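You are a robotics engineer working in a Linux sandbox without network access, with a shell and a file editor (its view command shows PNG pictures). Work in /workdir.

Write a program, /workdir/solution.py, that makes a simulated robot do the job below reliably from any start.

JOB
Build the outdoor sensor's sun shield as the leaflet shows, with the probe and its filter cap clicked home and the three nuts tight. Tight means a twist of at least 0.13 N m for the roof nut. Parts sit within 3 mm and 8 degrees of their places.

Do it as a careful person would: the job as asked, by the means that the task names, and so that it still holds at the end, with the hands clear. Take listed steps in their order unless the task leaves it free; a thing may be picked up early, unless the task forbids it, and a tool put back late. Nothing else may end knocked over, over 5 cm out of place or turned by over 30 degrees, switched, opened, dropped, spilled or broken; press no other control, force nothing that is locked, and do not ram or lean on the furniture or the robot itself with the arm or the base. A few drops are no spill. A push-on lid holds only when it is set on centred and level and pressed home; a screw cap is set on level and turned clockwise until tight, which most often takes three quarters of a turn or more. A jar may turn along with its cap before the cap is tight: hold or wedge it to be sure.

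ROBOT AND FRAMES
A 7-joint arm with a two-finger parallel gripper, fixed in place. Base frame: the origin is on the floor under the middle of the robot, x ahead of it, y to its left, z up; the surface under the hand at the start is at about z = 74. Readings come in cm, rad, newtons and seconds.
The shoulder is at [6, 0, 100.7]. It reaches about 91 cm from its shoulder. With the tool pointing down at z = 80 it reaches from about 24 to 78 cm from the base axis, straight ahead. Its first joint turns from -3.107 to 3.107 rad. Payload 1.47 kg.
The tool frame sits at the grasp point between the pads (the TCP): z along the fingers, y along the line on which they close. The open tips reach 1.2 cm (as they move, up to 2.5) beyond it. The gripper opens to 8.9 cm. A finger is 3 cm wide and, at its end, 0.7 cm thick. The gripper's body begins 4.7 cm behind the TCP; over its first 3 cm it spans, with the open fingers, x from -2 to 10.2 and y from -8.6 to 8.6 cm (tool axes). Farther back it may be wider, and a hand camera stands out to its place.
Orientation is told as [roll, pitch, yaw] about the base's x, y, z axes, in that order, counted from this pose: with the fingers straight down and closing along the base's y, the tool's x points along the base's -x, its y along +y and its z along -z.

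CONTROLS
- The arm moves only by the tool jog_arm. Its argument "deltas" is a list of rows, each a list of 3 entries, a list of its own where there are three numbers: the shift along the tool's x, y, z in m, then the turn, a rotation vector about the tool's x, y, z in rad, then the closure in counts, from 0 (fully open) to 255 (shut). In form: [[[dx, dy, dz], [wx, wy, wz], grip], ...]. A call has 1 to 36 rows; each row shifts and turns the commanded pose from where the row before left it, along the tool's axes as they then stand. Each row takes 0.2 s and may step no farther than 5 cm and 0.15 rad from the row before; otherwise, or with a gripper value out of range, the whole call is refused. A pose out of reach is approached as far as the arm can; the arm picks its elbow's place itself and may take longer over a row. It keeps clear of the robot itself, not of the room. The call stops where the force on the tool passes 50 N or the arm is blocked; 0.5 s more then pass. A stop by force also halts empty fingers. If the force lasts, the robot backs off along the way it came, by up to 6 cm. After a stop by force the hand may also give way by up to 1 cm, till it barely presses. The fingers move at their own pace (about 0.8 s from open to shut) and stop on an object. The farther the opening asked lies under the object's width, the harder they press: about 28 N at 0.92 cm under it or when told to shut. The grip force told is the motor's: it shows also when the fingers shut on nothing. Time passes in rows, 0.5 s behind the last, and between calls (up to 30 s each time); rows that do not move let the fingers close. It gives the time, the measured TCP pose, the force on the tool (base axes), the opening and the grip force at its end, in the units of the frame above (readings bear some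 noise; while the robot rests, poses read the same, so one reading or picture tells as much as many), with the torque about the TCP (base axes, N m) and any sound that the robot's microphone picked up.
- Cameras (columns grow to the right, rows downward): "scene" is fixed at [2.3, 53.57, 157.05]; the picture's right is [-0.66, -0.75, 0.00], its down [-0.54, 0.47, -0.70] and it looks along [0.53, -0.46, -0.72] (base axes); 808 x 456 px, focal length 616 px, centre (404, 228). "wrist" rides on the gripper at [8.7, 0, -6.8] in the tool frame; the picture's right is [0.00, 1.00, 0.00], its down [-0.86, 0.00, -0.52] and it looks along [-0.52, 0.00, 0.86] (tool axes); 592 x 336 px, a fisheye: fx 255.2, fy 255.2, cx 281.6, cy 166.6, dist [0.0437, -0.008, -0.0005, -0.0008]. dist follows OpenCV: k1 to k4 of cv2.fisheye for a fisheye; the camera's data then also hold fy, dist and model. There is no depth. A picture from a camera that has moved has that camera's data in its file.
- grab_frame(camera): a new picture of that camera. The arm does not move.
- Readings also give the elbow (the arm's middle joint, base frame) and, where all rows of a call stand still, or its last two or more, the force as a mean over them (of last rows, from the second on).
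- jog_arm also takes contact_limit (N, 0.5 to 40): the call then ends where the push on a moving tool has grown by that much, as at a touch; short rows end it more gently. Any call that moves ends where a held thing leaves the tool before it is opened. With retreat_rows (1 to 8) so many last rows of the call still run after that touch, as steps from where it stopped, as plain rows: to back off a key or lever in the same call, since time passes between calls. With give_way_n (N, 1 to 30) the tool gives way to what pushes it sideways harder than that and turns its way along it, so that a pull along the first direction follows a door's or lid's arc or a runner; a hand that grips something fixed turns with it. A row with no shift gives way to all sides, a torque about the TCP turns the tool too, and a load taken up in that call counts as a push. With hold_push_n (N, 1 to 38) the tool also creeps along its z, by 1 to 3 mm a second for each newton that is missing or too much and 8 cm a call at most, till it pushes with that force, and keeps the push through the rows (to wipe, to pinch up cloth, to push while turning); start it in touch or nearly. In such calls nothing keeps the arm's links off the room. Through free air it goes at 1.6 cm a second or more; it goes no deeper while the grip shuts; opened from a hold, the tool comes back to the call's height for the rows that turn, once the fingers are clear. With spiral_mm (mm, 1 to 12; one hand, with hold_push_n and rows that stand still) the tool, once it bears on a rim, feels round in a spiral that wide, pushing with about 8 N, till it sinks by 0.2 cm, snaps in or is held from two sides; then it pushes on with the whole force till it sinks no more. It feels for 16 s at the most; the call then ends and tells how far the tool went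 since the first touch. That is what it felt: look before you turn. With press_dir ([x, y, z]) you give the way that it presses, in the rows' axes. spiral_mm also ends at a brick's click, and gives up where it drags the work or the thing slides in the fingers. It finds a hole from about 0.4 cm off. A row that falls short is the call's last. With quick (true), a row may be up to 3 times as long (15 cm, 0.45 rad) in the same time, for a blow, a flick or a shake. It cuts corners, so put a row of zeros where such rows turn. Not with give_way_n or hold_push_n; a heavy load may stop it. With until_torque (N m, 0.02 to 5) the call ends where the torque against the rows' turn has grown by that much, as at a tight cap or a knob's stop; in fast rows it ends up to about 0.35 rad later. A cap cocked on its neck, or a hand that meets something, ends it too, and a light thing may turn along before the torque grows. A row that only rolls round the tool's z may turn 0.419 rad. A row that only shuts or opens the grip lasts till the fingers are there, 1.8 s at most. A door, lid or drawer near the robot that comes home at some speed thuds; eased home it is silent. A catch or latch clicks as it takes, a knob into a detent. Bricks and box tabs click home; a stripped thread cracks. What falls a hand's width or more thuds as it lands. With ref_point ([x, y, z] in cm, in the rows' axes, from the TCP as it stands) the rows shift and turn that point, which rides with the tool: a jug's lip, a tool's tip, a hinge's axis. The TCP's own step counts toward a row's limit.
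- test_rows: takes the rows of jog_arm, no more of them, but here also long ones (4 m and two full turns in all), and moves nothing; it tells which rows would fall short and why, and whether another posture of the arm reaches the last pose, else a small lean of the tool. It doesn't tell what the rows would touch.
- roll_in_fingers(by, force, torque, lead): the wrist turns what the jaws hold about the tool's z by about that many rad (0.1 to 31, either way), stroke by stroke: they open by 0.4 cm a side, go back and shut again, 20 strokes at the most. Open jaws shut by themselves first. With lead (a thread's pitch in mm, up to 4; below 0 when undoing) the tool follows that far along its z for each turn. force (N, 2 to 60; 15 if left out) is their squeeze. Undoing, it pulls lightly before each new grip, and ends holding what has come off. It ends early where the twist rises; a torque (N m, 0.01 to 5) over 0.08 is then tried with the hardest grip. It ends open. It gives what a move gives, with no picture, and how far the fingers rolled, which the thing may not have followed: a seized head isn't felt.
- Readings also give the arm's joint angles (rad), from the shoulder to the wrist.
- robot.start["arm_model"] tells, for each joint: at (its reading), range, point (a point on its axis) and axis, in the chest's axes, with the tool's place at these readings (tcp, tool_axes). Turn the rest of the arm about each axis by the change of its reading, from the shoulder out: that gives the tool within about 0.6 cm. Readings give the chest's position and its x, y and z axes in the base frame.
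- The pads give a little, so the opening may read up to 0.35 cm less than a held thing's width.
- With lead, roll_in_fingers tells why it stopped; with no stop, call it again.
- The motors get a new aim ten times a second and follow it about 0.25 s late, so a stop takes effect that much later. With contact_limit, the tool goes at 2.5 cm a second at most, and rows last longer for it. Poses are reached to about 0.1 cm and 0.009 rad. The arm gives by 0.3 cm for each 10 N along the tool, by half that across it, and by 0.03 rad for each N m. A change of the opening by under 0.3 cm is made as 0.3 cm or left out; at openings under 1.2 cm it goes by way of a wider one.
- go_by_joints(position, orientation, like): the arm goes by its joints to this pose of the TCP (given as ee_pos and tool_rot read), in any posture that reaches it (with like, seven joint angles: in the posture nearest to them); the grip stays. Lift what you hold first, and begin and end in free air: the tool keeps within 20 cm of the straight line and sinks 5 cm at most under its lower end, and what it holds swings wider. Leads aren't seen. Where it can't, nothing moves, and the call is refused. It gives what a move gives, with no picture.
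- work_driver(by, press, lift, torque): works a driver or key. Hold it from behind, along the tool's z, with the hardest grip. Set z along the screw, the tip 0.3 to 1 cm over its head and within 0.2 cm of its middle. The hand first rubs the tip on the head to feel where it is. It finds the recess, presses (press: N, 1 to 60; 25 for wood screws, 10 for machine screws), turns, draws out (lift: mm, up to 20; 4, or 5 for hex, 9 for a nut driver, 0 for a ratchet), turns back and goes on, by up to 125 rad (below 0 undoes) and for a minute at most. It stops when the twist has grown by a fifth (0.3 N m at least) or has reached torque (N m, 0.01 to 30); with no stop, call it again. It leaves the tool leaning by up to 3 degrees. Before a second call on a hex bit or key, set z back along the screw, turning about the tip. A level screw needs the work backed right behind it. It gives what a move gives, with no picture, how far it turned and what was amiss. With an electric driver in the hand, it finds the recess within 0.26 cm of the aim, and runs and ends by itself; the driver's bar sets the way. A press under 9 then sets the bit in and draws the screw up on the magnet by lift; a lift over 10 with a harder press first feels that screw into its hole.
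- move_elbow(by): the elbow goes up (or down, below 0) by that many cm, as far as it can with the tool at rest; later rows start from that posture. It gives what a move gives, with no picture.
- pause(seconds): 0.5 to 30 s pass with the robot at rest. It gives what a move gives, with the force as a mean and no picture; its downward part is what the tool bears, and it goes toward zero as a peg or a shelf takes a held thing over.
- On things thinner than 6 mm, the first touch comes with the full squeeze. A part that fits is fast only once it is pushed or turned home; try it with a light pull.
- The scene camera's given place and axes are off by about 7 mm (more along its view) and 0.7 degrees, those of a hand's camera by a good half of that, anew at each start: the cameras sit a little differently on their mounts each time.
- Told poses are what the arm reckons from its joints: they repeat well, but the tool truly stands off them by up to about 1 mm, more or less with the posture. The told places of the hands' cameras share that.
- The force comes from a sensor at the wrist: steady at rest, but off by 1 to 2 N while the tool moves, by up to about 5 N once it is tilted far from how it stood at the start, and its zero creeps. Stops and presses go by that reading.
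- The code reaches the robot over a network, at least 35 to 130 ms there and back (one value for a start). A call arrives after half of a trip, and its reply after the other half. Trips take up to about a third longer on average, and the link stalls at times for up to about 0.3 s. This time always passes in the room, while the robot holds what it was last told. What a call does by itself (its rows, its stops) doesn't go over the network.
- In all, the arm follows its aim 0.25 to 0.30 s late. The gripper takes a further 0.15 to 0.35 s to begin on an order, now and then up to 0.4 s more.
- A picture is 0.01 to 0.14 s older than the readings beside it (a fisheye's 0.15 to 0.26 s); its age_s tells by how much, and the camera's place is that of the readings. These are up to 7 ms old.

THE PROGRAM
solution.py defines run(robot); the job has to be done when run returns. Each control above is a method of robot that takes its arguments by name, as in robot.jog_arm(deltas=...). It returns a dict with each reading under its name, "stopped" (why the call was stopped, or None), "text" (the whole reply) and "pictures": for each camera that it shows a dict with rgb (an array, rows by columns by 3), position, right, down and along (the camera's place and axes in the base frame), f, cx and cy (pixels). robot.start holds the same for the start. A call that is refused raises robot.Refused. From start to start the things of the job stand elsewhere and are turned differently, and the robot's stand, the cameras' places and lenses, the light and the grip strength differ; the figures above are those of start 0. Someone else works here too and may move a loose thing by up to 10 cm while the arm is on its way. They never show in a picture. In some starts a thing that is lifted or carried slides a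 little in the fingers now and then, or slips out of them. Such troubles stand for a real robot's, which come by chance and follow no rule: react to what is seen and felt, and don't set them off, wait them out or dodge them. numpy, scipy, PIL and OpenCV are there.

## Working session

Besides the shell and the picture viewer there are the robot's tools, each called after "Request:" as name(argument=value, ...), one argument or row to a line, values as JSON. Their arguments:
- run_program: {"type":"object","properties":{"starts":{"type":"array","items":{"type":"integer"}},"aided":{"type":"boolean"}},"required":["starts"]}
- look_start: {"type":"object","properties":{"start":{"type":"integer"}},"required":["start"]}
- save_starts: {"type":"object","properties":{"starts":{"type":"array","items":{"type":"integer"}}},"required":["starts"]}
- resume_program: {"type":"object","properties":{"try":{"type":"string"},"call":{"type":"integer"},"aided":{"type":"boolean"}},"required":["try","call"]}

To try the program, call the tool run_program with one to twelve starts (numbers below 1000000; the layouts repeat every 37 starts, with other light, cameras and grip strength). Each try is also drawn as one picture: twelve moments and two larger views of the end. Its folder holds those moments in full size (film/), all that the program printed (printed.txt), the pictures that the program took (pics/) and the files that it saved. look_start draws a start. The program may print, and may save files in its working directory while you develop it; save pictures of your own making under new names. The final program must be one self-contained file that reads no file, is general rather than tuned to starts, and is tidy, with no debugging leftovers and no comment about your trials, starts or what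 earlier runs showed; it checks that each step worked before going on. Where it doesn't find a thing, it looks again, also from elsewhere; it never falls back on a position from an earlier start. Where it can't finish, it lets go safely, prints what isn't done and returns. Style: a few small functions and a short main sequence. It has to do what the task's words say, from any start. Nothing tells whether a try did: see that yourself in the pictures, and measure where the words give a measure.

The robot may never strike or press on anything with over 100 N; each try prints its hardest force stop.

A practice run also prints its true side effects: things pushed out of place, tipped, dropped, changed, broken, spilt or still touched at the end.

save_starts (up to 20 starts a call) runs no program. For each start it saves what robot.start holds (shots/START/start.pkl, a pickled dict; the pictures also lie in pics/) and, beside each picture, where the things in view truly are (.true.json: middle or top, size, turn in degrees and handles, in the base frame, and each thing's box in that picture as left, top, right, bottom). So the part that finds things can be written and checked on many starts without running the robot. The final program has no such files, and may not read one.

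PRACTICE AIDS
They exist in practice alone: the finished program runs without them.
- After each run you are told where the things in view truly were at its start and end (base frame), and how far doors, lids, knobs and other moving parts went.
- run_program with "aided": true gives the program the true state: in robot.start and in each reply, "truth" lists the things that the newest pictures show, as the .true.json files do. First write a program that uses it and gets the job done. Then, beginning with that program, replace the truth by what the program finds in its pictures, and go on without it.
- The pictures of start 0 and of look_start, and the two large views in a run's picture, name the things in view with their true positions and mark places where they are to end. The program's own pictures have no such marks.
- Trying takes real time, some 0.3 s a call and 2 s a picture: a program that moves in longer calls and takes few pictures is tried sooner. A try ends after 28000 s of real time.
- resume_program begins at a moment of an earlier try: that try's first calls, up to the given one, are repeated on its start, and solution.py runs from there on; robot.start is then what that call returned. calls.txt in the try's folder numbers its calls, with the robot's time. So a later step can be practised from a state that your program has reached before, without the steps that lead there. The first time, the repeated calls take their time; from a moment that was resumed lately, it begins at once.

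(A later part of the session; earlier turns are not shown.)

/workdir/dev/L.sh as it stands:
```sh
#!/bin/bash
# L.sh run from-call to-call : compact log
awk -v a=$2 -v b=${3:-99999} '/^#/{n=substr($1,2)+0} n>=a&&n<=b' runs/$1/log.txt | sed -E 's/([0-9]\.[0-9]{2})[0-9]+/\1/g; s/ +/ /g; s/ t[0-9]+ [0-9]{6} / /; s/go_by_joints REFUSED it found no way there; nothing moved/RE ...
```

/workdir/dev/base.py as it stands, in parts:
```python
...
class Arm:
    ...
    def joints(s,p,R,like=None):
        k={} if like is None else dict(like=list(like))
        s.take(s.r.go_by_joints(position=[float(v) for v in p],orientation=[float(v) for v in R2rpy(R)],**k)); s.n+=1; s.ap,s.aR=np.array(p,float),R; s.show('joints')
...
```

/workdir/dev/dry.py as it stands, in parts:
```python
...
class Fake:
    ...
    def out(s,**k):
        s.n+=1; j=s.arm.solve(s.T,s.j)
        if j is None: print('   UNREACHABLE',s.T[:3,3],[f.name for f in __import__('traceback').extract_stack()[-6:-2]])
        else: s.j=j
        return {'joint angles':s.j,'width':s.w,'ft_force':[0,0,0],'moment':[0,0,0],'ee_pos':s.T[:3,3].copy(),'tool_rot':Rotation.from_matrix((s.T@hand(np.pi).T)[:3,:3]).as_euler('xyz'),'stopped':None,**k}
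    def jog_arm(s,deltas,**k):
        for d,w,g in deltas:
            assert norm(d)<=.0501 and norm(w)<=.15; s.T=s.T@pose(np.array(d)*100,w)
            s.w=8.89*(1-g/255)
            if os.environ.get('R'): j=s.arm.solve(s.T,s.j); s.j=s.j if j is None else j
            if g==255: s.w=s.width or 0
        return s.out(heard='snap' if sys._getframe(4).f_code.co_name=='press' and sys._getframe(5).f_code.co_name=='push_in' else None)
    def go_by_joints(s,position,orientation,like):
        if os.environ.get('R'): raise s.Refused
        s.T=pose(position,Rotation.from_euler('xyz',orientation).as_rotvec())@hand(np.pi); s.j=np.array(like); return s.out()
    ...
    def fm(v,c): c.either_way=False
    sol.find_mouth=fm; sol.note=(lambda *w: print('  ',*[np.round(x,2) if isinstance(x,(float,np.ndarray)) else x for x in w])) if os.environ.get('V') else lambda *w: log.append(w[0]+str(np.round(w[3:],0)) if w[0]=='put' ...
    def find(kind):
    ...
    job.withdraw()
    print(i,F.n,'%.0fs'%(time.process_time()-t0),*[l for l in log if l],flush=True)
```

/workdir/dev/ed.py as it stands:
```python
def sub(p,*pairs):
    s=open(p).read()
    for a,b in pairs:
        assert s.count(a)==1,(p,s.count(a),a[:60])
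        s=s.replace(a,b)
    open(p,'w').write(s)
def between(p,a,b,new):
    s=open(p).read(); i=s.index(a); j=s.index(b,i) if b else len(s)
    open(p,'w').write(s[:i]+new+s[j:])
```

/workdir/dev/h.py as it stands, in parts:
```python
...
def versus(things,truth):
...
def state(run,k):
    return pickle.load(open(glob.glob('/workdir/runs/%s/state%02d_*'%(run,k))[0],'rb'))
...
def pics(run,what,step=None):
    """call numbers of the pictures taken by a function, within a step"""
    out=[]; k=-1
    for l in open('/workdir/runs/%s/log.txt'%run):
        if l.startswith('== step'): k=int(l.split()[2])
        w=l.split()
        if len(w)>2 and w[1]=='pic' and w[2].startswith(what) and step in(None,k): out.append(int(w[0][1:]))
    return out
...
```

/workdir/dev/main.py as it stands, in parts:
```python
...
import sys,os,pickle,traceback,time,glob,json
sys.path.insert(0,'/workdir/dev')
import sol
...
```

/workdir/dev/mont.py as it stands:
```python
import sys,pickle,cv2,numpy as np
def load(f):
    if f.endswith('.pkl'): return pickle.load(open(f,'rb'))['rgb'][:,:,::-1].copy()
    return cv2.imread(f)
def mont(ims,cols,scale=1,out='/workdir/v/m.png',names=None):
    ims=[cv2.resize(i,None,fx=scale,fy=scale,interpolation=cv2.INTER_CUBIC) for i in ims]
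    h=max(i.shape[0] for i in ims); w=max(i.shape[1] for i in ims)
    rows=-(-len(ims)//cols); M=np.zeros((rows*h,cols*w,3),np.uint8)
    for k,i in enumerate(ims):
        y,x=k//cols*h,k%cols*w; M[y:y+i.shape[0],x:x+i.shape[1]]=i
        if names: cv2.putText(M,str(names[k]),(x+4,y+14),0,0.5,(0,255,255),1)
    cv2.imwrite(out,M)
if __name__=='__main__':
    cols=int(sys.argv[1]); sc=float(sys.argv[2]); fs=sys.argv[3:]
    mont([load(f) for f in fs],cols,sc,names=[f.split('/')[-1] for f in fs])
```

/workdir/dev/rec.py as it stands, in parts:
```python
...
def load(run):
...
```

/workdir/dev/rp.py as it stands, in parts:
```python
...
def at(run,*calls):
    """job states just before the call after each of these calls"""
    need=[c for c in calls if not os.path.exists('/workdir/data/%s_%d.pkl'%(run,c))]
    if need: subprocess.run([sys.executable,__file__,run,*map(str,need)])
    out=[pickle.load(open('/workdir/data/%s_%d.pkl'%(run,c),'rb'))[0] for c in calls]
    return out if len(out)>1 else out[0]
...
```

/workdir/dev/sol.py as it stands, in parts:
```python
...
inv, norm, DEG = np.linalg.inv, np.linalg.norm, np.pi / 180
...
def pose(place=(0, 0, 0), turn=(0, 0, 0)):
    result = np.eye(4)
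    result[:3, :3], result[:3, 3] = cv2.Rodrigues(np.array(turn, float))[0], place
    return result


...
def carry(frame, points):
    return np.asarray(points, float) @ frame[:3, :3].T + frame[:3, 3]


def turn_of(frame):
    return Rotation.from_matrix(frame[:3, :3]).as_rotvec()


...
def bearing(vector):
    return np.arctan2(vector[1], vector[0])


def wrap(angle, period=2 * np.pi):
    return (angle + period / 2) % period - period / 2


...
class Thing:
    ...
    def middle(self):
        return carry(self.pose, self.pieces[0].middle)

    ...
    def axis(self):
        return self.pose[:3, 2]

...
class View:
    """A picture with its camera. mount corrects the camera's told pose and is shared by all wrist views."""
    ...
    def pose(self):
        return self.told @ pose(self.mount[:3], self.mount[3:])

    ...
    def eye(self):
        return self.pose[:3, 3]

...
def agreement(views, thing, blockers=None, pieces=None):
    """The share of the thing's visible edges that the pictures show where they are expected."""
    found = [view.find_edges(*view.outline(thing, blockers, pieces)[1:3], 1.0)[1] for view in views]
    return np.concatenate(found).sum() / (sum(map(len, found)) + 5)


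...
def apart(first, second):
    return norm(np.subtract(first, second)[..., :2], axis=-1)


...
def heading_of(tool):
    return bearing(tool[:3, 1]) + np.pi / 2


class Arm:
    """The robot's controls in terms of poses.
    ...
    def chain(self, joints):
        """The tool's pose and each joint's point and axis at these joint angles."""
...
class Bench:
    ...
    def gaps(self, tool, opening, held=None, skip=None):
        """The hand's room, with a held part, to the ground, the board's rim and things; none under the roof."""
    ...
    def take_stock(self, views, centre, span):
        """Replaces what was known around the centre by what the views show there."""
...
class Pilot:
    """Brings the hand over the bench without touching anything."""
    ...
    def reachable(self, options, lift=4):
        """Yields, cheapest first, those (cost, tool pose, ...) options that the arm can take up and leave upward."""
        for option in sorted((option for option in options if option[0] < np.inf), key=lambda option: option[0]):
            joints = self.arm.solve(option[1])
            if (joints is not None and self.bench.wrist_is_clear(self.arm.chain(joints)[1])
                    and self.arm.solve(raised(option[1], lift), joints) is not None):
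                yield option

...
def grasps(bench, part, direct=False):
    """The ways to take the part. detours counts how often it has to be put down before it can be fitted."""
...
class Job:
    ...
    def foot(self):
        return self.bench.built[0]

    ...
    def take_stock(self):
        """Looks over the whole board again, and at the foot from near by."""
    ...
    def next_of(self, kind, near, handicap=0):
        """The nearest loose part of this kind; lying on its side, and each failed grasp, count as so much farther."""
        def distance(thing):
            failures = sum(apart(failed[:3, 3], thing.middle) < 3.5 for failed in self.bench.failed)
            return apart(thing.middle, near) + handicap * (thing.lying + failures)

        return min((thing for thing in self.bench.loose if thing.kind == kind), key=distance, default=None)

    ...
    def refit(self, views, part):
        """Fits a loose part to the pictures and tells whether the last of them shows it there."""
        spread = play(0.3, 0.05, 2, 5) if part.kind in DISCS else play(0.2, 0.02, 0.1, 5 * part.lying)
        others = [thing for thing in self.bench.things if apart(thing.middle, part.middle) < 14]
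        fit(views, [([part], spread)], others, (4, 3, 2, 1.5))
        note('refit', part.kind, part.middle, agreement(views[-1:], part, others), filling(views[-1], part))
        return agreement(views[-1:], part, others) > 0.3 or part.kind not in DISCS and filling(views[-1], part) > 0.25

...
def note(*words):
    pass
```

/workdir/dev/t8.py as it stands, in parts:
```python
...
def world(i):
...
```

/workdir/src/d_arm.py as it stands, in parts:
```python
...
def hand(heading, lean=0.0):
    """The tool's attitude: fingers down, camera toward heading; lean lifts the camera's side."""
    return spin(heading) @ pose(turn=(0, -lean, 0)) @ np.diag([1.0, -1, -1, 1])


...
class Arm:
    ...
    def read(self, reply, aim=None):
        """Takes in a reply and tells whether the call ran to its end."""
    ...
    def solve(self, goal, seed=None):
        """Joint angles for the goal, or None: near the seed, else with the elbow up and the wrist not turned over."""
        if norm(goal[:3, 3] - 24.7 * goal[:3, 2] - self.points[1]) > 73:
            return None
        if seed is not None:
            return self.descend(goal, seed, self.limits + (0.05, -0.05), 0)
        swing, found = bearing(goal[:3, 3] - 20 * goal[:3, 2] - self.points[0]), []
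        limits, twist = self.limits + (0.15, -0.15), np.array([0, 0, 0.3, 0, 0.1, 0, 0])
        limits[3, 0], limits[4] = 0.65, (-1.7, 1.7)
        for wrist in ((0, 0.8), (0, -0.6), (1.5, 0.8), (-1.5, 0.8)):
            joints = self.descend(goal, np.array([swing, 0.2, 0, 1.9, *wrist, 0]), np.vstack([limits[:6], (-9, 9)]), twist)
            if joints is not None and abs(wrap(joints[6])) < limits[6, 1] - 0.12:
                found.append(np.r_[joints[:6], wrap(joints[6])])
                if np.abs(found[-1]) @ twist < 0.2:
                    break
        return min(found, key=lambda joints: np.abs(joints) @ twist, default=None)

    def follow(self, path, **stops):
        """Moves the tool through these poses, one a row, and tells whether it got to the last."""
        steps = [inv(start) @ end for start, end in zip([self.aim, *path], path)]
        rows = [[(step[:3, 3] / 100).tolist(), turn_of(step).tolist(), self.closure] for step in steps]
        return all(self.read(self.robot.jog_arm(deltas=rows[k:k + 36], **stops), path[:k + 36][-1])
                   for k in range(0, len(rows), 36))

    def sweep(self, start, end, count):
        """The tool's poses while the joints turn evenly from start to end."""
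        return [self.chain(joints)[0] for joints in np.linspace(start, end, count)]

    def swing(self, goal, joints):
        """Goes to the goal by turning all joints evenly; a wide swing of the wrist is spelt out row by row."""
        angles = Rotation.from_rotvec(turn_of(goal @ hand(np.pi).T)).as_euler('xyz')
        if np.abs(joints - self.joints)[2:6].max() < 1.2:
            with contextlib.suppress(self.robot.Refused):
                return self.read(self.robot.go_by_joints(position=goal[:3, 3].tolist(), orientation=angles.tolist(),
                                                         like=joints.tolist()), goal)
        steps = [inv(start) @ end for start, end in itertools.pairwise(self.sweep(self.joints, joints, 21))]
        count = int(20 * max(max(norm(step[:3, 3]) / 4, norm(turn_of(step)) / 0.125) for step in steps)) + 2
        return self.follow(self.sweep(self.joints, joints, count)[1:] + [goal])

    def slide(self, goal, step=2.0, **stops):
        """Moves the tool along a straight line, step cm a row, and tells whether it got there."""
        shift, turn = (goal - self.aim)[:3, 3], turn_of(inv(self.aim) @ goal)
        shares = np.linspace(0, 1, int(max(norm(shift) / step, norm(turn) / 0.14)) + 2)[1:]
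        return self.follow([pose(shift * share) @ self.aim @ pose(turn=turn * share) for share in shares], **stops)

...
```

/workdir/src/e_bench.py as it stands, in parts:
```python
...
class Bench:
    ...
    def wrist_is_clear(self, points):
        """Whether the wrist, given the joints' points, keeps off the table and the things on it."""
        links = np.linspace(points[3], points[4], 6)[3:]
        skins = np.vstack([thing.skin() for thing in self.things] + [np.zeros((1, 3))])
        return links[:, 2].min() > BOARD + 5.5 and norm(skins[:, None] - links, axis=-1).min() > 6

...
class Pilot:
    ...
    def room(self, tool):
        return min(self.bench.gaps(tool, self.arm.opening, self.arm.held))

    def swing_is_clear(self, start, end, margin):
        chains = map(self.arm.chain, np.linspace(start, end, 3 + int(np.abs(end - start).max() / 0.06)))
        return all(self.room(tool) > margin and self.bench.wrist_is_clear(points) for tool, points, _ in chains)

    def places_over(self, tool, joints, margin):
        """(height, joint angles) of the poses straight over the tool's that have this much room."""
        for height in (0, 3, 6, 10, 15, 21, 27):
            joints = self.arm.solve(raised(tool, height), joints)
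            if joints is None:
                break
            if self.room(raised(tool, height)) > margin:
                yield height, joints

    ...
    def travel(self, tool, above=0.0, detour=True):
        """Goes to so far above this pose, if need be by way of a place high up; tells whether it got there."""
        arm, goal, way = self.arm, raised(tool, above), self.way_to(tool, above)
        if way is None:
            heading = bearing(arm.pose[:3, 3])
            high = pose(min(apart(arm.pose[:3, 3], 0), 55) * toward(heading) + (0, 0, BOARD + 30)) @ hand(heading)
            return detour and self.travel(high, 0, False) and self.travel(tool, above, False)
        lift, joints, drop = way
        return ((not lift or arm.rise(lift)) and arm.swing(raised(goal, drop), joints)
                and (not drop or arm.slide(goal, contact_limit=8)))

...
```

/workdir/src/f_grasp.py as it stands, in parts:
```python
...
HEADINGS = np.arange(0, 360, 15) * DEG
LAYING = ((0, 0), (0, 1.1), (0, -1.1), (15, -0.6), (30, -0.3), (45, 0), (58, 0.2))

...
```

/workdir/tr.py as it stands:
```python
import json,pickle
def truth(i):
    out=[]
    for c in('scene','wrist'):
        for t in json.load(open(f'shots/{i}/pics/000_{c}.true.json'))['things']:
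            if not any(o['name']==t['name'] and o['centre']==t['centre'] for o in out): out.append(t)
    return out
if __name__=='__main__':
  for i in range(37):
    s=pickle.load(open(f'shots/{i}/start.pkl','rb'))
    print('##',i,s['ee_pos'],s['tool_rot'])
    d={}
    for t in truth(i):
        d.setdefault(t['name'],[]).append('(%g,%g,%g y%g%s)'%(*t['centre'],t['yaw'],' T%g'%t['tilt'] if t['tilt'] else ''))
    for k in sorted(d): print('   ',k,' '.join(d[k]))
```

```bash
cd /workdir; grep -l 'torque asked\|twist at the wrist' runs/*/log.txt runs/*/printed.txt 2>/dev/null | tr '\n' ' '; echo; grep -h ' rol ' runs/01[0-9]*/log.txt | cut -c1-260 | tail -14; cat /tmp/d0 /tmp/d1 | cut -c1-200
```

```text
runs/017_start1/log.txt runs/017_start9/log.txt 
#684 rol tighten<fit_part<build<run<<module> t1050 003105 [59.15, -4.11, 94.45] F [0.2, -0.8, 0.0] w 3.12  {'fingers rolled': '13.998', 'strokes': '6'}
#685 rol tighten<fit_part<build<run<<module> t1110 004303 [59.19, -4.06, 94.25] F [0.1, -0.8, 0.0] w 3.12  {'fingers rolled': '13.998', 'strokes': '6'}
#686 rol tighten<fit_part<build<run<<module> t1147 005259 [59.16, -4.15, 94.11] F [0.1, -0.8, 0.2] w 3.08 the twist at the wrist rose to the torque asked for {'fingers rolled': '8.011', 'strokes': '5'}
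#726 rol tighten<fit_part<build<run<<module> t1273 011731 [54.19, -1.1, 94.38] F [0.2, -1.2, 0.4] w 3.12  {'fingers rolled': '13.998', 'strokes': '6'}
#727 rol tighten<fit_part<build<run<<module> t1325 013019 [54.24, -1.07, 94.13] F [0.0, -1.1, 0.4] w 3.12  {'fingers rolled': '13.998', 'strokes': '6'}
#866 rol tighten<fit_part<build<run<<module> t1271 004503 [60.31, -9.94, 94.34] F [-0.2, -0.8, 0.6] w 3.12  {'fingers rolled': '13.998', 'strokes': '6'}
#867 rol tighten<fit_part<build<run<<module> t1331 005924 [60.34, -9.98, 94.21] F [-0.2, -0.3, 0.4] w 3.12  {'fingers rolled': '13.998', 'strokes': '6'}
#868 rol tighten<fit_part<build<run<<module> t1369 011028 [60.28, -10.02, 94.07] F [-0.1, -0.4, 0.4] w 3.08 the twist at the wrist rose to the torque asked for {'fingers rolled': '8.011', 'strokes': '5'}
#908 rol tighten<fit_part<build<run<<module> t1488 013220 [55.42, -7.1, 94.47] F [-0.6, -0.4, 0.5] w 3.12  {'fingers rolled': '13.998', 'strokes': '6'}
   UNREACHABLE [ 53.65   -4.1   111.596] ['travel', 'swing', 'follow', '<genexpr>']
   UNREACHABLE [ 52.066 -37.345  90.046] ['travel', 'swing', 'follow', '<genexpr>']
   UNREACHABLE [ 52.066 -37.345  90.046] ['rise', 'slide', 'follow', '<genexpr>']
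   UNREACHABLE [ 52.029 -37.364  79.913] ['pick', 'slide', 'follow', '<genexpr>']
   UNREACHABLE [ 52.029 -37.364  79.513] ['creep', 'slide', 'follow', '<genexpr>']
   UNREACHABLE [ 52.029 -37.364  79.213] ['creep', 'slide', 'follow', '<genexpr>']
   UNREACHABLE [ 52.029 -37.364  79.013] ['creep', 'slide', 'follow', '<genexpr>']
   UNREACHABLE [ 52.029 -37.364  79.013] ['rise', 'slide', 'follow', '<genexpr>']
   UNREACHABLE [ 52.029 -37.364  80.513] ['rise', 'slide', 'follow', '<genexpr>']
   UNREACHABLE [ 52.029 -37.364  83.013] ['rise', 'slide', 'follow', '<genexpr>']
ring: it cannot be brought to its place; looking again
1 152 17s GIVEUP there is no place to put the ring down
```

```bash
cd /workdir; pkill -f dry.py; python3 - <<'E'
import sys; sys.path.insert(0,'/workdir/dev')
from ed import *
sub('dev/dry.py',("if os.environ.get('R'): j=s.arm.solve","if sys._getframe(3).f_code.co_name=='swing': j=s.arm.solve"),
("        s.n+=1; j=","        s.n+=1; s.sw=getattr(s,'sw',0)+(sys._getframe(4).f_code.co_name=='swing'); j="),("print(i,F.n,","print(i,F.n,F.sw,"))
E
timeout 560 python3 dev/dry.py $(seq 0 2 36) > /tmp/d0 2>&1 & timeout 560 python3 dev/dry.py $(seq 1 2 36) > /tmp/d1 2>&1; wait; cat /tmp/d0 /tmp/d1 | cut -c1-200
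```

```text
   UNREACHABLE [54.628 23.5   82.758] ['travel', 'swing', 'follow', '<genexpr>']
   UNREACHABLE [53.18  18.104 84.558] ['travel', 'swing', 'follow', '<genexpr>']
   UNREACHABLE [53.18  18.104 81.558] ['travel', 'slide', 'follow', '<genexpr>']
   UNREACHABLE [53.18  18.104 78.958] ['pick', 'slide', 'follow', '<genexpr>']
   UNREACHABLE [53.18  18.104 78.558] ['creep', 'slide', 'follow', '<genexpr>']
   UNREACHABLE [53.18  18.104 78.258] ['creep', 'slide', 'follow', '<genexpr>']
   UNREACHABLE [53.18  18.104 78.058] ['creep', 'slide', 'follow', '<genexpr>']
   UNREACHABLE [53.18  18.104 78.058] ['rise', 'slide', 'follow', '<genexpr>']
   UNREACHABLE [53.18  18.104 79.558] ['rise', 'slide', 'follow', '<genexpr>']
   UNREACHABLE [53.18  18.104 82.058] ['rise', 'slide', 'follow', '<genexpr>']
sleeve: it cannot be brought to its place; looking again
0 325 8 34s put[30.  0.] put[30. 25.] put[210.   0.] GIVEUP there is no place to put the sleeve down
2 375 4 29s put[210.  15.] (no nut)
4 394 5 30s put[210.   0.] put[210.  15.] (no nut)
6 396 9 34s put[210.   0.] put[ 0. 15.] (no nut)
8 373 4 27s put[210.  15.] (no nut)
10 397 4 30s put[30.  0.] put[210.  15.] (no nut)
12 413 5 31s put[270.  15.] put[60. 25.] put[270.  15.] (no nut)
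14 392 5 32s put[210.  15.] put[180.  15.] (no nut)
16 433 9 33s put[240.  45.] put[-30.  25.] put[180.  45.] put[240.  15.] (no nut)
18 395 4 34s put[270.   0.] put[210.  15.] (no nut)
20 394 10 28s put[210.   0.] put[90. 45.] (no nut)
22 418 12 30s put[30. 15.] put[ 0. 15.] put[ 0. 45.] (no nut)
24 394 4 28s put[270.  15.] put[210.  15.] (no nut)
26 389 7 24s put[ 0. 35.] put[270.   0.] (no nut)
28 415 9 37s put[ 0. 35.] put[30.  0.] put[270.  60.] (no nut)
30 416 7 27s put[-30.  15.] put[ 0. 15.] put[240.   0.] (no nut)
32 395 5 34s put[90. 15.] put[210.  25.] (no nut)
1 360 5 40s (no nut)
3 356 7 23s (no nut)
5 396 8 32s put[30.  0.] put[ 0. 35.] (no nut)
cap: the fingers cannot get at it; looking again
cap: the fingers cannot get at it; looking again
cap: the fingers cannot get at it; looking again
cap: the fingers cannot get at it; looking again
cap: the fingers cannot get at it; looking again
cap: the fingers cannot get at it; looking again
cap: the fingers cannot get at it; looking again
cap: the fingers cannot get at it; looking again
cap: the fingers cannot get at it; looking again
7 102 2 12s GIVEUP the cap could not be fitted
9 396 5 30s put[270.  15.] put[210.  15.] (no nut)
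11 396 5 30s put[120.   0.] put[120.  25.] (no nut)
13 411 9 30s put[150.  15.] put[210.  35.] put[ 0. 45.] (no nut)
15 428 11 39s put[210.   0.] put[-60.  15.] put[210.  15.] put[ 0. 60.] (no nut)
17 414 8 29s put[-30.   0.] put[60. 45.] put[240.   0.] (no nut)
19 421 6 39s put[240.   0.] put[240.  35.] put[90. 15.] (no nut)
21 381 6 33s put[-30.  25.] (no nut)
23 375 3 28s put[210.  15.] (no nut)
25 398 5 30s put[60. 25.] put[270.  15.] (no nut)
   UNREACHABLE [56.529  3.    89.999] ['travel', 'swing', 'follow', '<genexpr>']
27 452 8 42s put[-60.  25.] put[240.  35.] put[90. 15.] put[180. -25.] put[240.  60.] (no nut)
29 418 5 29s put[-30.   0.] put[-60.  25.] put[ 0. 15.] (no nut)
31 395 4 28s put[270.   0.] put[210.  15.] (no nut)
33 399 6 38s put[240.  35.] put[150.  15.] (no nut)
```

```bash
cd /workdir; cat > /tmp/e2.py <<'E'
import sys; sys.path.insert(0,'/workdir/dev')
from ed import *
between('src/d_arm.py','    def swing(self','    def slide(self','''    def swing(self, goal, joints):
        """Goes to the goal by turning all joints evenly; row by row where the robot would not take that way."""
        angles = Rotation.from_rotvec(turn_of(goal @ hand(np.pi).T)).as_euler('xyz')
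        way = self.sweep(self.joints, joints, 21)
        places = np.array(way)[:, :3, 3]
        if norm(places - np.linspace(places[0], places[-1], 21), axis=-1).max() < 15:
            with contextlib.suppress(self.robot.Refused):
                return self.read(self.robot.go_by_joints(position=goal[:3, 3].tolist(), orientation=angles.tolist(),
                                                         like=joints.tolist()), goal)
        steps = [inv(start) @ end for start, end in itertools.pairwise(way)]
        count = int(20 * max(max(norm(step[:3, 3]) / 3, norm(turn_of(step)) / 0.11) for step in steps)) + 2
        return self.follow(self.sweep(self.joints, joints, count)[1:] + [goal])

''')
sub('src/d_arm.py',("limits[3, 0], limits[4] = 0.65,","limits[3, 0], limits[4] = 0.5,"))
E
python3 /tmp/e2.py; cat > dev/t51.py <<'E'
from h import *
from t8 import world
for i in (7,14,16,29,33):
    arm,b=world(i); p=Pilot(arm,b)
    for t in b.loose:
        if apart(t.middle,0)>77:
            g=list(itertools.islice(p.reachable(grasps(b,t)),5)); print(i,t.kind,t.middle.round(1),t.axis.round(2),[(round(float(x.cost),1),round(np.arcsin(x.tool[2,0])/DEG),round(float(arm.solve(x.tool)[3]),2)) for x in g])
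E
python3 dev/t51.py
```

```text
7 ring [ 58.  -53.2  76.3] [0. 0. 1.] [(3.8, 15, 1.1), (4.0, 15, 1.06), (4.1, 15, 1.1), (4.1, 15, 1.08), (4.1, 25, 1.4)]
7 shut louvre [ 71.5 -53.2  76.3] [0. 0. 1.] [(4.4, 35, 0.74), (4.7, 35, 0.6), (4.7, 35, 0.74), (4.7, 45, 1.03), (4.9, 35, 0.6)]
7 roof [ 71.5 -39.5  76.3] [0. 0. 1.] [(3.8, 15, 0.89), (4.0, 15, 0.85), (4.0, 15, 0.82), (4.1, 15, 0.89), (4.2, 25, 1.26)]
7 cap [ 81.4 -21.2  75.8] [0.16 0.99 0.  ] []
14 ring [67.5 43.7 76.3] [0. 0. 1.] [(3.8, 15, 1.0), (4.0, 15, 0.97), (4.0, 15, 1.0), (4.0, 15, 0.95), (4.1, 25, 1.33)]
14 cap [76.  19.6 75.8] [-0.95 -0.33  0.  ] [(6.8, 15, 1.25), (7.0, 15, 1.25)]
16 ring [ 70.8 -31.3  76.3] [0. 0. 1.] [(0.4, 0, 0.79), (0.6, 0, 0.79), (3.8, 15, 1.3), (4.0, 15, 1.26), (4.0, 15, 1.3)]
16 shut louvre [ 23.1 -78.9  76.3] [0. 0. 1.] [(4.1, 25, 0.83), (4.3, 25, 0.78), (4.4, 25, 0.83), (4.4, 25, 0.68), (4.4, 35, 1.16)]
16 cap [ 41.  -75.3  75.8] [-0.17  0.98  0.  ] [(7.5, 30, 0.63), (7.6, 30, 0.63), (7.8, 45, 1.1), (8.1, 45, 1.1)]
29 ring [79.9 33.4 76.3] [0. 0. 1.] [(4.1, 25, 0.78), (4.3, 25, 0.64), (4.3, 25, 0.68), (4.3, 25, 0.78), (4.4, 35, 1.13)]
29 shut louvre [ 72.5 -38.7  76.3] [0. 0. 1.] [(3.8, 15, 0.82), (4.0, 15, 0.77), (4.1, 15, 0.82), (4.1, 15, 0.75), (4.1, 25, 1.22)]
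33 shut louvre [ 72.5 -48.7  76.3] [0. 0. 1.] [(4.4, 35, 1.0), (4.6, 35, 0.93), (4.7, 35, 1.0), (4.7, 35, 0.89), (4.7, 45, 1.2)]
33 roof [ 72.5 -35.   76.3] [0. 0. 1.] [(3.8, 15, 1.04), (4.0, 15, 0.99), (4.0, 15, 1.01), (4.1, 15, 1.04), (4.2, 25, 1.35)]
33 cap [79.1 -8.6 75.8] [-0.53  0.85  0.  ] [(1.9, -30, 1.23), (2.1, -30, 1.23), (6.8, 15, 0.96), (6.9, 30, 1.23), (7.0, 15, 0.96)]
```

```bash
cd /workdir; cat > dev/t52.py <<'E'
from h import *
from t8 import world
arm,b=world(7); p=Pilot(arm,b); t=[t for t in b.loose if t.kind=='cap'][0]
print(carry(inv(b.frame),t.middle),b.half)
for g in grasps(b,t):
    j=arm.solve(g.tool)
    if j is not None or abs(wrap(heading_of(g.tool)))<.5: print('%.1f'%g.cost,round(heading_of(g.tool)/DEG),round(np.arcsin(g.tool[2,0])/DEG),g.opening,np.round(b.gaps(g.tool,g.opening,skip=t),2),j if j is None else j.round(1))
E
python3 dev/t52.py; grep -n -A14 'step 1 cap' runs/020_start7/log.txt | grep '>' | cut -c1-120
```

```text
[14.4 -1.7  0.8] [15.75 39.7 ]
inf -9 0 3.8000000000000003 [-5.11  0.34  7.29] None
inf -9 0 2.9000000000000004 [-5.11  0.27  7.29] None
inf -9 0 3.8000000000000003 [-7.06  0.34  7.94] None
inf -9 0 2.9000000000000004 [-7.06  0.27  7.94] None
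inf -9 0 3.8000000000000003 [-3.15  0.64  6.38] None
inf -9 0 2.9000000000000004 [-3.15  0.68  6.63] None
7.4 -9 15 3.8000000000000003 [0.1  0.73 5.87] None
7.7 -9 15 2.9000000000000004 [0.1  0.68 5.87] None
7.6 -9 30 3.8000000000000003 [0.23 0.93 3.5 ] [-0.3  1.   0.1  1.2  0.1  0.4 -0.2]
7.9 -9 30 2.9000000000000004 [0.17 0.9  3.5 ] [-0.3  1.   0.1  1.2  0.1  0.4 -0.2]
inf -9 45 3.8000000000000003 [0.21 0.93 0.  ] [-0.4  1.   0.2  1.5  0.  -0.1 -0.2]
inf -9 45 2.9000000000000004 [0.17 0.92 0.  ] [-0.4  1.   0.2  1.5  0.  -0.1 -0.2]
inf -9 58 3.8000000000000003 [0.2  0.85 0.  ] [-0.4  1.1  0.1  1.5 -0.3 -0.5  0. ]
inf -9 58 2.9000000000000004 [0.16 0.86 0.  ] [-0.4  1.1  0.1  1.5 -0.3 -0.5  0. ]
95-   > refit cap [ 81.32 -21.35  75.8 ] 0.46 0.95
96-   > mouth 0.46 0.55
97-   > grasp 6.79 2 True -10.63
102-   > refit cap [ 81.31 -21.2   75.8 ] 0.49 0.99
```

```bash
cd /workdir; python3 - <<'E'
import sys; sys.path.insert(0,'/workdir/dev')
from ed import *
sub('src/d_arm.py',("limits[3, 0], limits[4] = 0.5,","limits[3, 0], limits[4] = 0.4,"))
sub('src/f_grasp.py',("(15, -0.6), (30, -0.3)","(15, -0.6), (22, -0.45), (30, -0.3)"))
E
python3 dev/t51.py | grep cap; timeout 500 python3 dev/dry.py 0 7 16 27 29 35 36 34 14 13 > /tmp/d0 2>&1 & timeout 500 python3 dev/dry.py 3 5 15 17 20 22 26 28 30 33 > /tmp/d1 2>&1; wait; cat /tmp/d0 /tmp/d1 | cut -c1-200
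```

```text
7 cap [ 81.4 -21.2  75.8] [0.16 0.99 0.  ] [(7.4, 15, 0.46), (7.5, 22, 0.98), (7.7, 15, 0.46), (7.7, 22, 0.98)]
14 cap [76.  19.6 75.8] [-0.95 -0.33  0.  ] [(6.8, 15, 1.25), (6.9, 22, 1.43), (7.0, 15, 1.25), (7.1, 22, 1.43)]
16 cap [ 41.  -75.3  75.8] [-0.17  0.98  0.  ] [(7.5, 30, 0.63), (7.6, 30, 0.63), (7.8, 45, 1.1), (8.1, 45, 1.1)]
33 cap [79.1 -8.6 75.8] [-0.53  0.85  0.  ] [(1.9, -30, 1.23), (2.1, -30, 1.23), (6.8, 15, 0.96), (6.8, 22, 1.11), (6.9, 30, 1.23)]
   UNREACHABLE [58.382 33.653 82.304] ['travel', 'swing', 'follow', '<genexpr>']
   UNREACHABLE [53.18  18.104 84.558] ['travel', 'swing', 'follow', '<genexpr>']
   UNREACHABLE [53.18  18.104 81.558] ['travel', 'slide', 'follow', '<genexpr>']
   UNREACHABLE [53.18  18.104 78.958] ['pick', 'slide', 'follow', '<genexpr>']
   UNREACHABLE [53.18  18.104 78.558] ['creep', 'slide', 'follow', '<genexpr>']
   UNREACHABLE [53.18  18.104 78.258] ['creep', 'slide', 'follow', '<genexpr>']
   UNREACHABLE [53.18  18.104 78.058] ['creep', 'slide', 'follow', '<genexpr>']
   UNREACHABLE [53.18  18.104 78.058] ['rise', 'slide', 'follow', '<genexpr>']
   UNREACHABLE [53.18  18.104 79.558] ['rise', 'slide', 'follow', '<genexpr>']
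   UNREACHABLE [53.18  18.104 82.058] ['rise', 'slide', 'follow', '<genexpr>']
sleeve: it cannot be brought to its place; looking again
0 326 5 31s put[30.  0.] put[30. 25.] put[210.   0.] GIVEUP there is no place to put the sleeve down
7 434 3 37s put[90.  0.] put[120.  15.] put[240.  35.] put[60. 15.] (no nut)
16 416 1 31s put[-30.  25.] put[180.  45.] put[240.  15.] (no nut)
27 449 4 48s put[-60.  25.] put[240.  35.] put[90. 15.] put[180. -25.] put[240.  60.] (no nut)
29 418 0 31s put[-30.   0.] put[-60.  25.] put[ 0. 15.] (no nut)
35 409 2 28s put[270.   0.] put[210.  15.] put[270.   0.] (no nut)
36 398 0 34s put[270.   0.] put[ 0. 15.] (no nut)
34 396 0 32s put[30.  0.] put[240.  15.] (no nut)
14 394 1 31s put[210.  15.] put[180.  15.] (no nut)
13 411 2 27s put[150.  15.] put[210.  35.] put[ 0. 45.] (no nut)
3 358 1 24s (no nut)
5 396 0 30s put[30.  0.] put[ 0. 35.] (no nut)
15 426 1 38s put[30. 15.] put[-60.  15.] put[210.  15.] put[90. 60.] (no nut)
17 416 3 31s put[-30.   0.] put[60. 45.] put[240.   0.] (no nut)
20 395 2 29s put[210.   0.] put[90. 45.] (no nut)
22 419 1 28s put[30. 15.] put[ 0. 15.] put[ 0. 45.] (no nut)
26 389 1 27s put[ 0. 35.] put[270.   0.] (no nut)
28 414 0 40s put[ 0. 35.] put[30.  0.] put[270.  60.] (no nut)
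30 415 1 31s put[150.   0.] put[ 0. 15.] put[240.   0.] (no nut)
33 397 0 35s put[240.  35.] put[150.  15.] (no nut)
```

```bash
cd /workdir; cat > /tmp/e2.py <<'E'
import sys; sys.path.insert(0,'/workdir/dev')
from ed import *
between('src/d_arm.py','    def swing(self','    def slide(self','''    def swing(self, goal, joints):
        """Goes to the goal by turning all joints evenly; where the robot refuses that, by rows along the same way."""
        angles = Rotation.from_rotvec(turn_of(goal @ hand(np.pi).T)).as_euler('xyz')
        try:
            return self.read(self.robot.go_by_joints(position=goal[:3, 3].tolist(), orientation=angles.tolist(),
                                                     like=joints.tolist()), goal)
        except self.robot.Refused:
            steps = [inv(start) @ end for start, end in itertools.pairwise(self.sweep(self.joints, joints, 21))]
            count = int(20 * max(max(norm(step[:3, 3]) / 3, norm(turn_of(step)) / 0.11) for step in steps)) + 2
            return self.follow(self.sweep(self.joints, joints, count)[1:] + [goal])

''')
between('src/e_bench.py','    def swing_is_clear(self','    def places_over(self','''    def swing_is_clear(self, start, end, margin):
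        """Whether the hand has this much room all the way, and keeps as near the straight line as the robot demands."""
        chains = list(map(self.arm.chain, np.linspace(start, end, 3 + int(np.abs(end - start).max() / 0.06))))
        places = np.array([tool[:3, 3] for tool, _, _ in chains])
        return (norm(places - np.linspace(places[0], places[-1], len(places)), axis=-1).max() < 17
                and all(self.room(tool) > margin and self.bench.wrist_is_clear(points) for tool, points, _ in chains))

''')
sub('src/e_bench.py',("            heading = bearing(arm.pose[:3, 3])\n","            heading = bearing(arm.pose[:3, 3]); note('detour', detour)\n"))
sub('dev/dry.py',("if w[0]=='put' else '')","if w[0]=='put' else 'D%d'%w[1] if w[0]=='detour' else '')"))
E
python3 /tmp/e2.py; python3 -c "import sys;sys.path.insert(0,'dev');import h"; timeout 570 python3 dev/dry.py 0 7 16 27 29 35 36 34 14 13 1 2 4 6 8 9 > /tmp/d0 2>&1 & timeout 570 python3 dev/dry.py 3 5 15 17 20 22 26 28 30 33 10 11 12 18 19 21 > /tmp/d1 2>&1; wait; cat /tmp/d0 /tmp/d1 | sed -E 's/put\[[^]]*\]/p/g; s/.no nut.//' | cut -c1-200 | tr '\n' '|'
```

```text
0 409 0 38s p p D1 D0 p |7 433 0 32s p p p p |16 418 0 29s p p D1 p |27 452 0 45s D1 D0 D1 D1 p p p p p |29 418 0 28s p p p |35 408 0 23s p p p |36 398 0 26s p p |34 396 0 26s p p |14 395 0 26s p D1 p |13 413 0 24s p D1 p p D1 |1 361 0 23s |2 375 0 24s p |4 394 0 26s p p |6 396 0 29s p p |8 372 0 23s p |9 397 0 27s D1 p p |3 358 0 31s |5 396 0 29s p p |15 426 0 34s p p p p |17 416 0 28s p D1 p p |20 395 0 25s p D1 p |22 420 0 25s p p p D1 |26 388 0 24s p p |28 414 0 34s p p p |30 415 0 24s p p p |33 397 0 29s p p |10 397 0 24s p p |11 395 0 27s p p |12 414 0 27s D1 p p p |18 395 0 28s p p |19 419 0 31s p p p |21 383 0 28s D1 D0 p |
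```

```bash
cd /workdir; grep -n "def swing_is_clear" -A8 src/e_bench.py; grep -n "note(" src/*.py | wc -l
```

```text
110:    def swing_is_clear(self, start, end, margin):
111-        """Whether the hand has this much room all the way, and keeps as near the straight line as the robot demands."""
112-        chains = list(map(self.arm.chain, np.linspace(start, end, 3 + int(np.abs(end - start).max() / 0.06))))
113-        places = np.array([tool[:3, 3] for tool, _, _ in chains])
114-        return (norm(places - np.linspace(places[0], places[-1], len(places)), axis=-1).max() < 17
115-                and all(self.room(tool) > margin and self.bench.wrist_is_clear(points) for tool, points, _ in chains))
116-
117-    def places_over(self, tool, joints, margin):
118-        """(height, joint angles) of the poses straight over the tool's that have this much room."""
15
```

```bash
cd /workdir; sed -n '1,4p;40,43p' runs/021_start35/calls.txt | cut -c1-300; ls runs/021_start35/pics | wc -l; ls runs/021_start35/pics | head -5; grep -c ' pic ' runs/021_start35/log.txt; awk 'length>120{print FILENAME":"FNR": "length}' src/*.py; df -h /workdir | tail -1; du -sh runs
```

```text
1 4.5 s go_by_joints
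2 4.5 s grab_frame
3 5.9 s go_by_joints
4 5.9 s grab_frame
40 88.5 s grab_frame
41 89.7 s jog_arm
42 95.3 s jog_arm
43 95.4 s grab_frame
252
000_scene.json
000_scene.png
000_wrist.json
000_wrist.png
002_wrist.json
124
src/c_find.py:151: 122
src/c_find.py:239: 122
src/c_find.py:287: 121
src/d_arm.py:76: 123
src/g_job.py:169: 218
/dev/vda        252G  4.8G   77G   6% /
3.0G	runs
```

```bash
cd /workdir; cat > dev/t53.py <<'E'
"""caps and sleeves in the close views of a batch, pairwise"""
from h import *
np.set_printoptions(precision=1)
tag=sys.argv[1]
for run in sorted(os.path.basename(p) for p in glob.glob('runs/%s_start*'%tag))[int(sys.argv[2])::2]:
    R=load(run); m=state(run,0)[0].arm.mount; out=[]
    for step in (1,9,10,11):
        N=pics(run,'view_of<find',step); D=[]
        for n in N:
            o=R[n][2]; p=[o for _,_,o in R[:n+1] if not isinstance(o,str) and 'ee_pos' in o][-1]
            D.append((n,View(o['pictures']['wrist'],m,pose(p['ee_pos'],Rotation.from_euler('xyz',p['tool_rot']).as_rotvec())@hand(np.pi),p['width']),o.get('truth',[])))
        for (n,v,tr),(_,v2,tr2) in zip(D[::2],D[1::2]):
            job=state(run,step)[0]; b=job.bench; kind='cap' if step==1 else 'sleeve'
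            ax=v.tool[:3,:3]@(-.36,0,.933); c=v.eye+ax*(75.8-v.eye[2])/ax[2]
            b.loose=[t for t in b.loose if t.kind!=kind]; b.take_stock([v,v2],c,11); t=job.next_of(kind,c)
            if t is None: out.append('%d:NONE'%n); continue
            job.refit([v,v2],t); out.append('%s %.1f'%(versus([t],tr+tr2),agreement([v2],t,b.things)))
    print(run[9:],*out,sep=' | ',flush=True)
E
(python3 dev/t53.py 021 0 > /tmp/a0 2>&1 &  python3 dev/t53.py 021 1 > /tmp/a1 2>&1; wait); cat /tmp/a0 /tmp/a1 | sed -E 's/ +/ /g; s/\[ /[/g; s/ T90.(90|89)/L/g'
```

```text
13 | ca[0 0 0]L 0.4 | ca[-1 2 0]L 0.5 | sl[0 1 0] 0.8 | sl[0 0 0] 0.6 | sl[0 1 0]L 0.7
15 | ca[-2 0 0]L 0.4 | ca[0 -2 0]L 0.4 | sl[-1 0 0] 0.7 | sl[-1 0 0] 0.6 | sl[-1 0 0] 0.7
17 | ca[1 1 0]L 0.5 | ca[0 1 0]L 0.4 | sl[0 1 0] 0.8 | sl[1 0 0] 0.8 | sl[0 0 0]L 0.7
22 | 72:NONE | ca[1 0 0]L 0.6 | ca[1 0 0]L 0.5 | sl[0 1 0] 0.7 | sl[0 1 0] 0.6 | sl[0 1 0]L 0.7
27 | ca[-1 0 0]L 0.5 | sl[0 1 0] 0.7 | sl[-1 1 0] 0.5 | sl[0 1 0] 0.6
33 | ca[-1 -1 0]L 0.5 | ca[-1 0 0]L 0.6 | sl[0 0 0] 0.7 | sl[-1 0 0] 0.8 | sl[-1 0 0] 0.8 | sl[-1 0 0] 0.7
14 | ca[0 0 0]L 0.3 | ca[2 0 0]L 0.4 | ca[1 0 0]L 0.4 | sl[1 -1 0] 0.8 | sl[0 1 0] 0.7 | sl[1 0 0] 0.8
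16 | ca[-1 -1 0]L 0.5 | ca[0 -1 0]L 0.4 | ca[0 -2 0]L 0.5 | sl[0 0 0] 0.7 | sl[0 -1 0] 0.8 | sl[0 -1 0]L 0.7
20 | ca[0 1 0]L 0.6 | ca[1 3 0]L 0.5 | ca[0 2 0]L 0.5 | sl[1 2 0] 0.7 | sl[1 1 0] 0.8 | sl[1 2 0]L 0.7
26 | ca[0 1 0]L 0.3 | ca[2 1 0]L 0.4 | sl[1 0 0] 0.6 | sl[0 1 0] 0.6 | sl[1 0 0]L 0.6
29 | ca[0 0 0]L 0.4 | sl[0 1 0] 0.7 | sl[1 -1 0] 0.6 | sl[1 0 0] 0.7 | sl[0 0 0]L 0.6
35 | ca[-1 1 0]L 0.5 | ca[-1 1 0]L 0.5 | sl[-1 0 0] 0.7 | sl[-1 1 0] 0.7 | sl[-1 0 0]L 0.8
```

```bash
cd /workdir; dev/L.sh 021_start22 68 76 | cut -c1-140; cat > dev/t43.py <<'E'
import sys; sys.path.insert(0,'dev')
from h import *
import rp
run,n=sys.argv[1],int(sys.argv[2])
R=load(run); job=rp.at(run,n-1); arm=job.arm
name,k,o=R[n]; print(run,n,name,'t',o['time']-arm.reply['time'])
print(' from',arm.joints,'\n got ',np.array(o['joint angles']), 'opening',arm.opening,' foot',job.foot.middle,len(job.bench.built))
for q in np.linspace(arm.joints,o['joint angles'],9):
    T,P,A=arm.chain(q); print('  ',T[:3,3].round(1),'head %.0f'%(heading_of(T)/DEG),'z',T[:3,2].round(2),np.round(job.bench.gaps(T,arm.opening),1),'wrist',P[4].round(0),P[6].round(0))
E
python3 dev/t43.py 021_start22 73
```

```text
#68 jog follow<run [60.64,-4.8,96.83] F [0.0,-0.2,0.0] w 1.96 
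== step 1 cap cpu 35
#69 jog follow<travel [60.61,-4.84,99.84] F [-0.1,0.1,-0.1] w 1.96 
#70 go_ travel<view_of<find<hover [75.59,-6.37,88.49] F [0.1,0.7,0.0] w 1.96 
#71 jog follow<travel<view_of [75.59,-6.38,85.46] F [0.2,0.8,-0.3] w 1.96 
#73 go_ travel<view_of<find<hover [79.78,-9.39,81.72] F [4.0,2.4,0.2] w 1.96 the force on the tool passed its limit at 50 N (the readings ar
#74 jog follow<travel [79.72,-9.49,91.69] F [0.4,1.1,-1.2] w 1.96 
#75 go_ travel<view_of<find<hover [71.96,-11.13,95.61] F [-0.3,0.2,-0.8] w 1.96 
#76 jog follow<travel<view_of [71.97,-11.15,80.52] F [-0.1,0.5,-1.0] w 1.96 
021_start22 73 go_by_joints t 2.3999999999999773
 from [-0.115  0.67   0.028  1.543 -0.021  0.585  0.   ] 
 got  [-0.211  0.881 -0.094  1.557 -1.033 -0.279  0.485] opening 1.96  foot [62.087 -5.029 76.49 ] 2
   [75.5 -6.4 85.4] head -5 z [ 0.34 -0.03 -0.94] [ 7.6 10.5  3.1] wrist [ 60.  -5. 106.] [ 71.  -6. 100.]
   [77.  -8.9 85.3] head -5 z [ 0.4  -0.11 -0.91] [7.2 9.6 3.7] wrist [ 60.  -6. 105.] [71. -7. 99.]
   [ 78.3 -10.8  85.2] head -4 z [ 0.47 -0.17 -0.87] [7.1 8.9 3.9] wrist [ 60.  -8. 103.] [71. -8. 98.]
   [ 79.5 -12.   85.2] head -3 z [ 0.54 -0.2  -0.82] [6.9 8.2 3.5] wrist [ 60.  -9. 102.] [71. -9. 97.]
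   [ 80.3 -12.5  85. ] head -1 z [ 0.6  -0.21 -0.77] [6.7 7.5 2.8] wrist [ 60. -10. 100.] [71. -9. 97.]
   [ 80.9 -12.4  84.6] head 2 z [ 0.66 -0.19 -0.73] [6.3 6.9 1.7] wrist [ 59. -11.  99.] [ 71. -10.  95.]
   [ 81.  -11.8  83.9] head 6 z [ 0.7  -0.15 -0.69] [5.7 6.2 0.6] wrist [ 59. -13.  97.] [70. -9. 94.]
   [ 80.6 -10.7  83. ] head 10 z [ 0.74 -0.09 -0.67] [4.7 5.5 0.2] wrist [ 58. -14.  96.] [70. -9. 93.]
   [79.7 -9.3 81.7] head 15 z [ 0.75 -0.01 -0.66] [3.5 5.  0. ] wrist [ 58. -15.  94.] [68. -9. 92.]
```

```bash
cd /workdir; sed -i "s/^for q in np.linspace(arm.joints,o\['joint angles'\],9):/print(' like',np.array(k['like']),np.round(k['position'],1))\nfor q in np.linspace(arm.joints,k['like'],9):/" dev/t43.py; python3 dev/t43.py 021_start22 73; grep -h 'go_ .*passed its limit\|go_ .*blocked' runs/0[12]*/log.txt | cut -c1-150
```

```text
021_start22 73 go_by_joints t 2.3999999999999773
 from [-0.115  0.67   0.028  1.543 -0.021  0.585  0.   ] 
 got  [-0.211  0.881 -0.094  1.557 -1.033 -0.279  0.485] opening 1.96  foot [62.087 -5.029 76.49 ] 2
 like [-0.334  0.99  -0.237  1.504 -1.399 -0.86   0.871] [ 72.  -11.1  80.5]
   [75.5 -6.4 85.4] head -5 z [ 0.34 -0.03 -0.94] [ 7.6 10.5  3.1] wrist [ 60.  -5. 106.] [ 71.  -6. 100.]
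   [ 78.1 -11.2  85.9] head -7 z [ 0.46 -0.15 -0.88] [7.8 9.7 4.5] wrist [ 60.  -8. 104.] [71. -9. 99.]
   [ 80.1 -14.5  86.6] head -8 z [ 0.57 -0.22 -0.79] [8.4 9.2 5. ] wrist [ 60. -11. 102.] [ 71. -11.  98.]
   [ 81.3 -16.3  87.1] head -6 z [ 0.67 -0.23 -0.7 ] [8.9 9.2 5. ] wrist [ 59. -13. 100.] [ 71. -13.  98.]
   [ 81.8 -16.7  87. ] head -3 z [ 0.76 -0.19 -0.63] [8.9 9.1 4.8] wrist [ 58. -16.  98.] [ 70. -14.  96.]
   [ 81.2 -16.   86.3] head 2 z [ 0.81 -0.1  -0.58] [8.3 8.5 3.5] wrist [ 58. -19.  96.] [ 69. -15.  95.]
   [ 79.4 -14.6  84.8] head 9 z [ 0.83  0.03 -0.55] [6.9 7.7 3.4] wrist [ 56. -21.  94.] [ 67. -15.  93.]
   [ 76.4 -12.9  82.8] head 17 z [ 0.81  0.19 -0.55] [5.  7.8 3.4] wrist [ 55. -24.  92.] [ 64. -16.  91.]
   [ 72.  -11.1  80.5] head 25 z [ 0.74  0.35 -0.57] [ 2.9 10.1  2.7] wrist [ 54. -26.  91.] [ 61. -16.  89.]
#577 go_ travel<put_down<build<run t804 [60.09, -15.21, 95.2] F [-0.2, 0.0, -0.7] w 2.24 the force on the tool passed its limit at 57 N (the readings 
#73 go_ travel<view_of<find<hover t139 053359 [79.78, -9.39, 81.72] F [4.0, 2.4, 0.2] w 1.96 the force on the tool passed its limit at 50 N (the readi
```

```bash
cd /workdir; grep -l 'go_ .*passed its limit' runs/0*/log.txt; python3 - <<'E'
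import sys; sys.path.insert(0,'dev')
from h import *
R=load('021_start22'); print(R[73][2]['text'][:900]); print(R[72][2]['text'][:200]); print(R[71][2]['time'])
E
python3 -c "import mujoco; print(mujoco.__version__)" 2>&1 | tail -1; sed -n 68,76p runs/021_start22/calls.txt
```

```text
runs/015_start1/log.txt
runs/021_start22/log.txt
time: 138.7
ee_pos: [79.78, -9.39, 81.72]
tool_rot: [0.438, 0.761, -2.564]
ft_force: [4.0, 2.4, 0.2]
moment: [-0.21, 0.43, -0.44]
width: 1.96
grip_force: 0.0
joint angles: [-0.211, 0.881, -0.094, 1.557, -1.033, -0.279, 0.485]
elbow: [31.18, -5.9, 115.31]
the wrist leant on something, up to 11 N
chest position: [0.0, -0.01, 100.71]
chest axes: [[1.0, -0.0001, -0.0001], [0.0001, 1.0, -0.0001], [0.0001, 0.0001, 1.0]]
stops so far: 1, the hardest at 50 N
stopped: the force on the tool passed its limit at 50 N (the readings are from after the stop); the commanded pose is now the measured one
taken
136.3
3.10.0
68 131.8 s jog_arm
69 133.1 s jog_arm
70 134.5 s go_by_joints
71 136.3 s jog_arm
72 136.3 s grab_frame
73 138.7 s go_by_joints
74 140.6 s jog_arm
75 142.5 s go_by_joints
76 149.1 s jog_arm
```

```bash
cd /workdir; cat > dev/t54.py <<'E'
import sys; sys.path.insert(0,'dev')
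from h import *
for run,n in (('021_start22',73),('015_start1',577)):
    R=load(run); arm=Arm(types.SimpleNamespace(start=R[0][2])); k,o=R[n][1:]; q0=np.array([o for _,_,o in R[:n] if not isinstance(o,str) and 'ee_pos' in o][-1]['joint angles']); qs=np.array(o['joint angles']); q1=np.array(k['like'])
    print(run,'ratio',(qs-q0)/(q1-q0),'dq',q1-q0, [l for l in o['text'].split('\n') if 'leant' in l])
    G=arm.chain(q1)[0]
    for lam in (.5,.55,.6,.65,.7): T=arm.chain(q0+(qs-q0)/lam)[0]; print(lam,(T-G)[:3,3],turn_of(T@inv(G)))
for p in sorted(glob.glob('runs/02[01]_*')):
    R=load(p[5:])
    for n,(a,k,o) in enumerate(R):
        if not isinstance(o,str):
            for l in o['text'].split('\n'):
                if 'leant' in l or 'bump' in l or 'struck' in l: print(p[5:],n,a,l)
E
python3 dev/t54.py
```

```text
021_start22 ratio [ 0.438  0.66   0.46  -0.357  0.735  0.598  0.557] dq [-0.219  0.32  -0.265 -0.039 -1.378 -1.445  0.871] ['the wrist leant on something, up to 11 N']
0.5 [-20.053  10.284  -9.615] [0.097 0.411 0.632]
0.55 [-12.927  10.223  -8.856] [-0.017  0.257  0.494]
0.6 [-7.391  9.474 -7.5  ] [-0.104  0.156  0.369]
0.65 [-3.184  8.408 -5.98 ] [-0.17   0.091  0.259]
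0.7 [-0.017  7.243 -4.508] [-0.22   0.05   0.163]Traceback (most recent call last):
  File "/workdir/dev/t54.py", line 4, in <module>
    R=load(run); arm=Arm(types.SimpleNamespace(start=R[0][2])); k,o=R[n][1:]; q0=np.array([o for _,_,o in R[:n] if not isinstance(o,str) and 'ee_pos' in o][-1]['joint angles']); qs=np.array(o['joint angles']); q1=np.array(k['like'])
                                                                    ~^^^
IndexError: list index out of range
```

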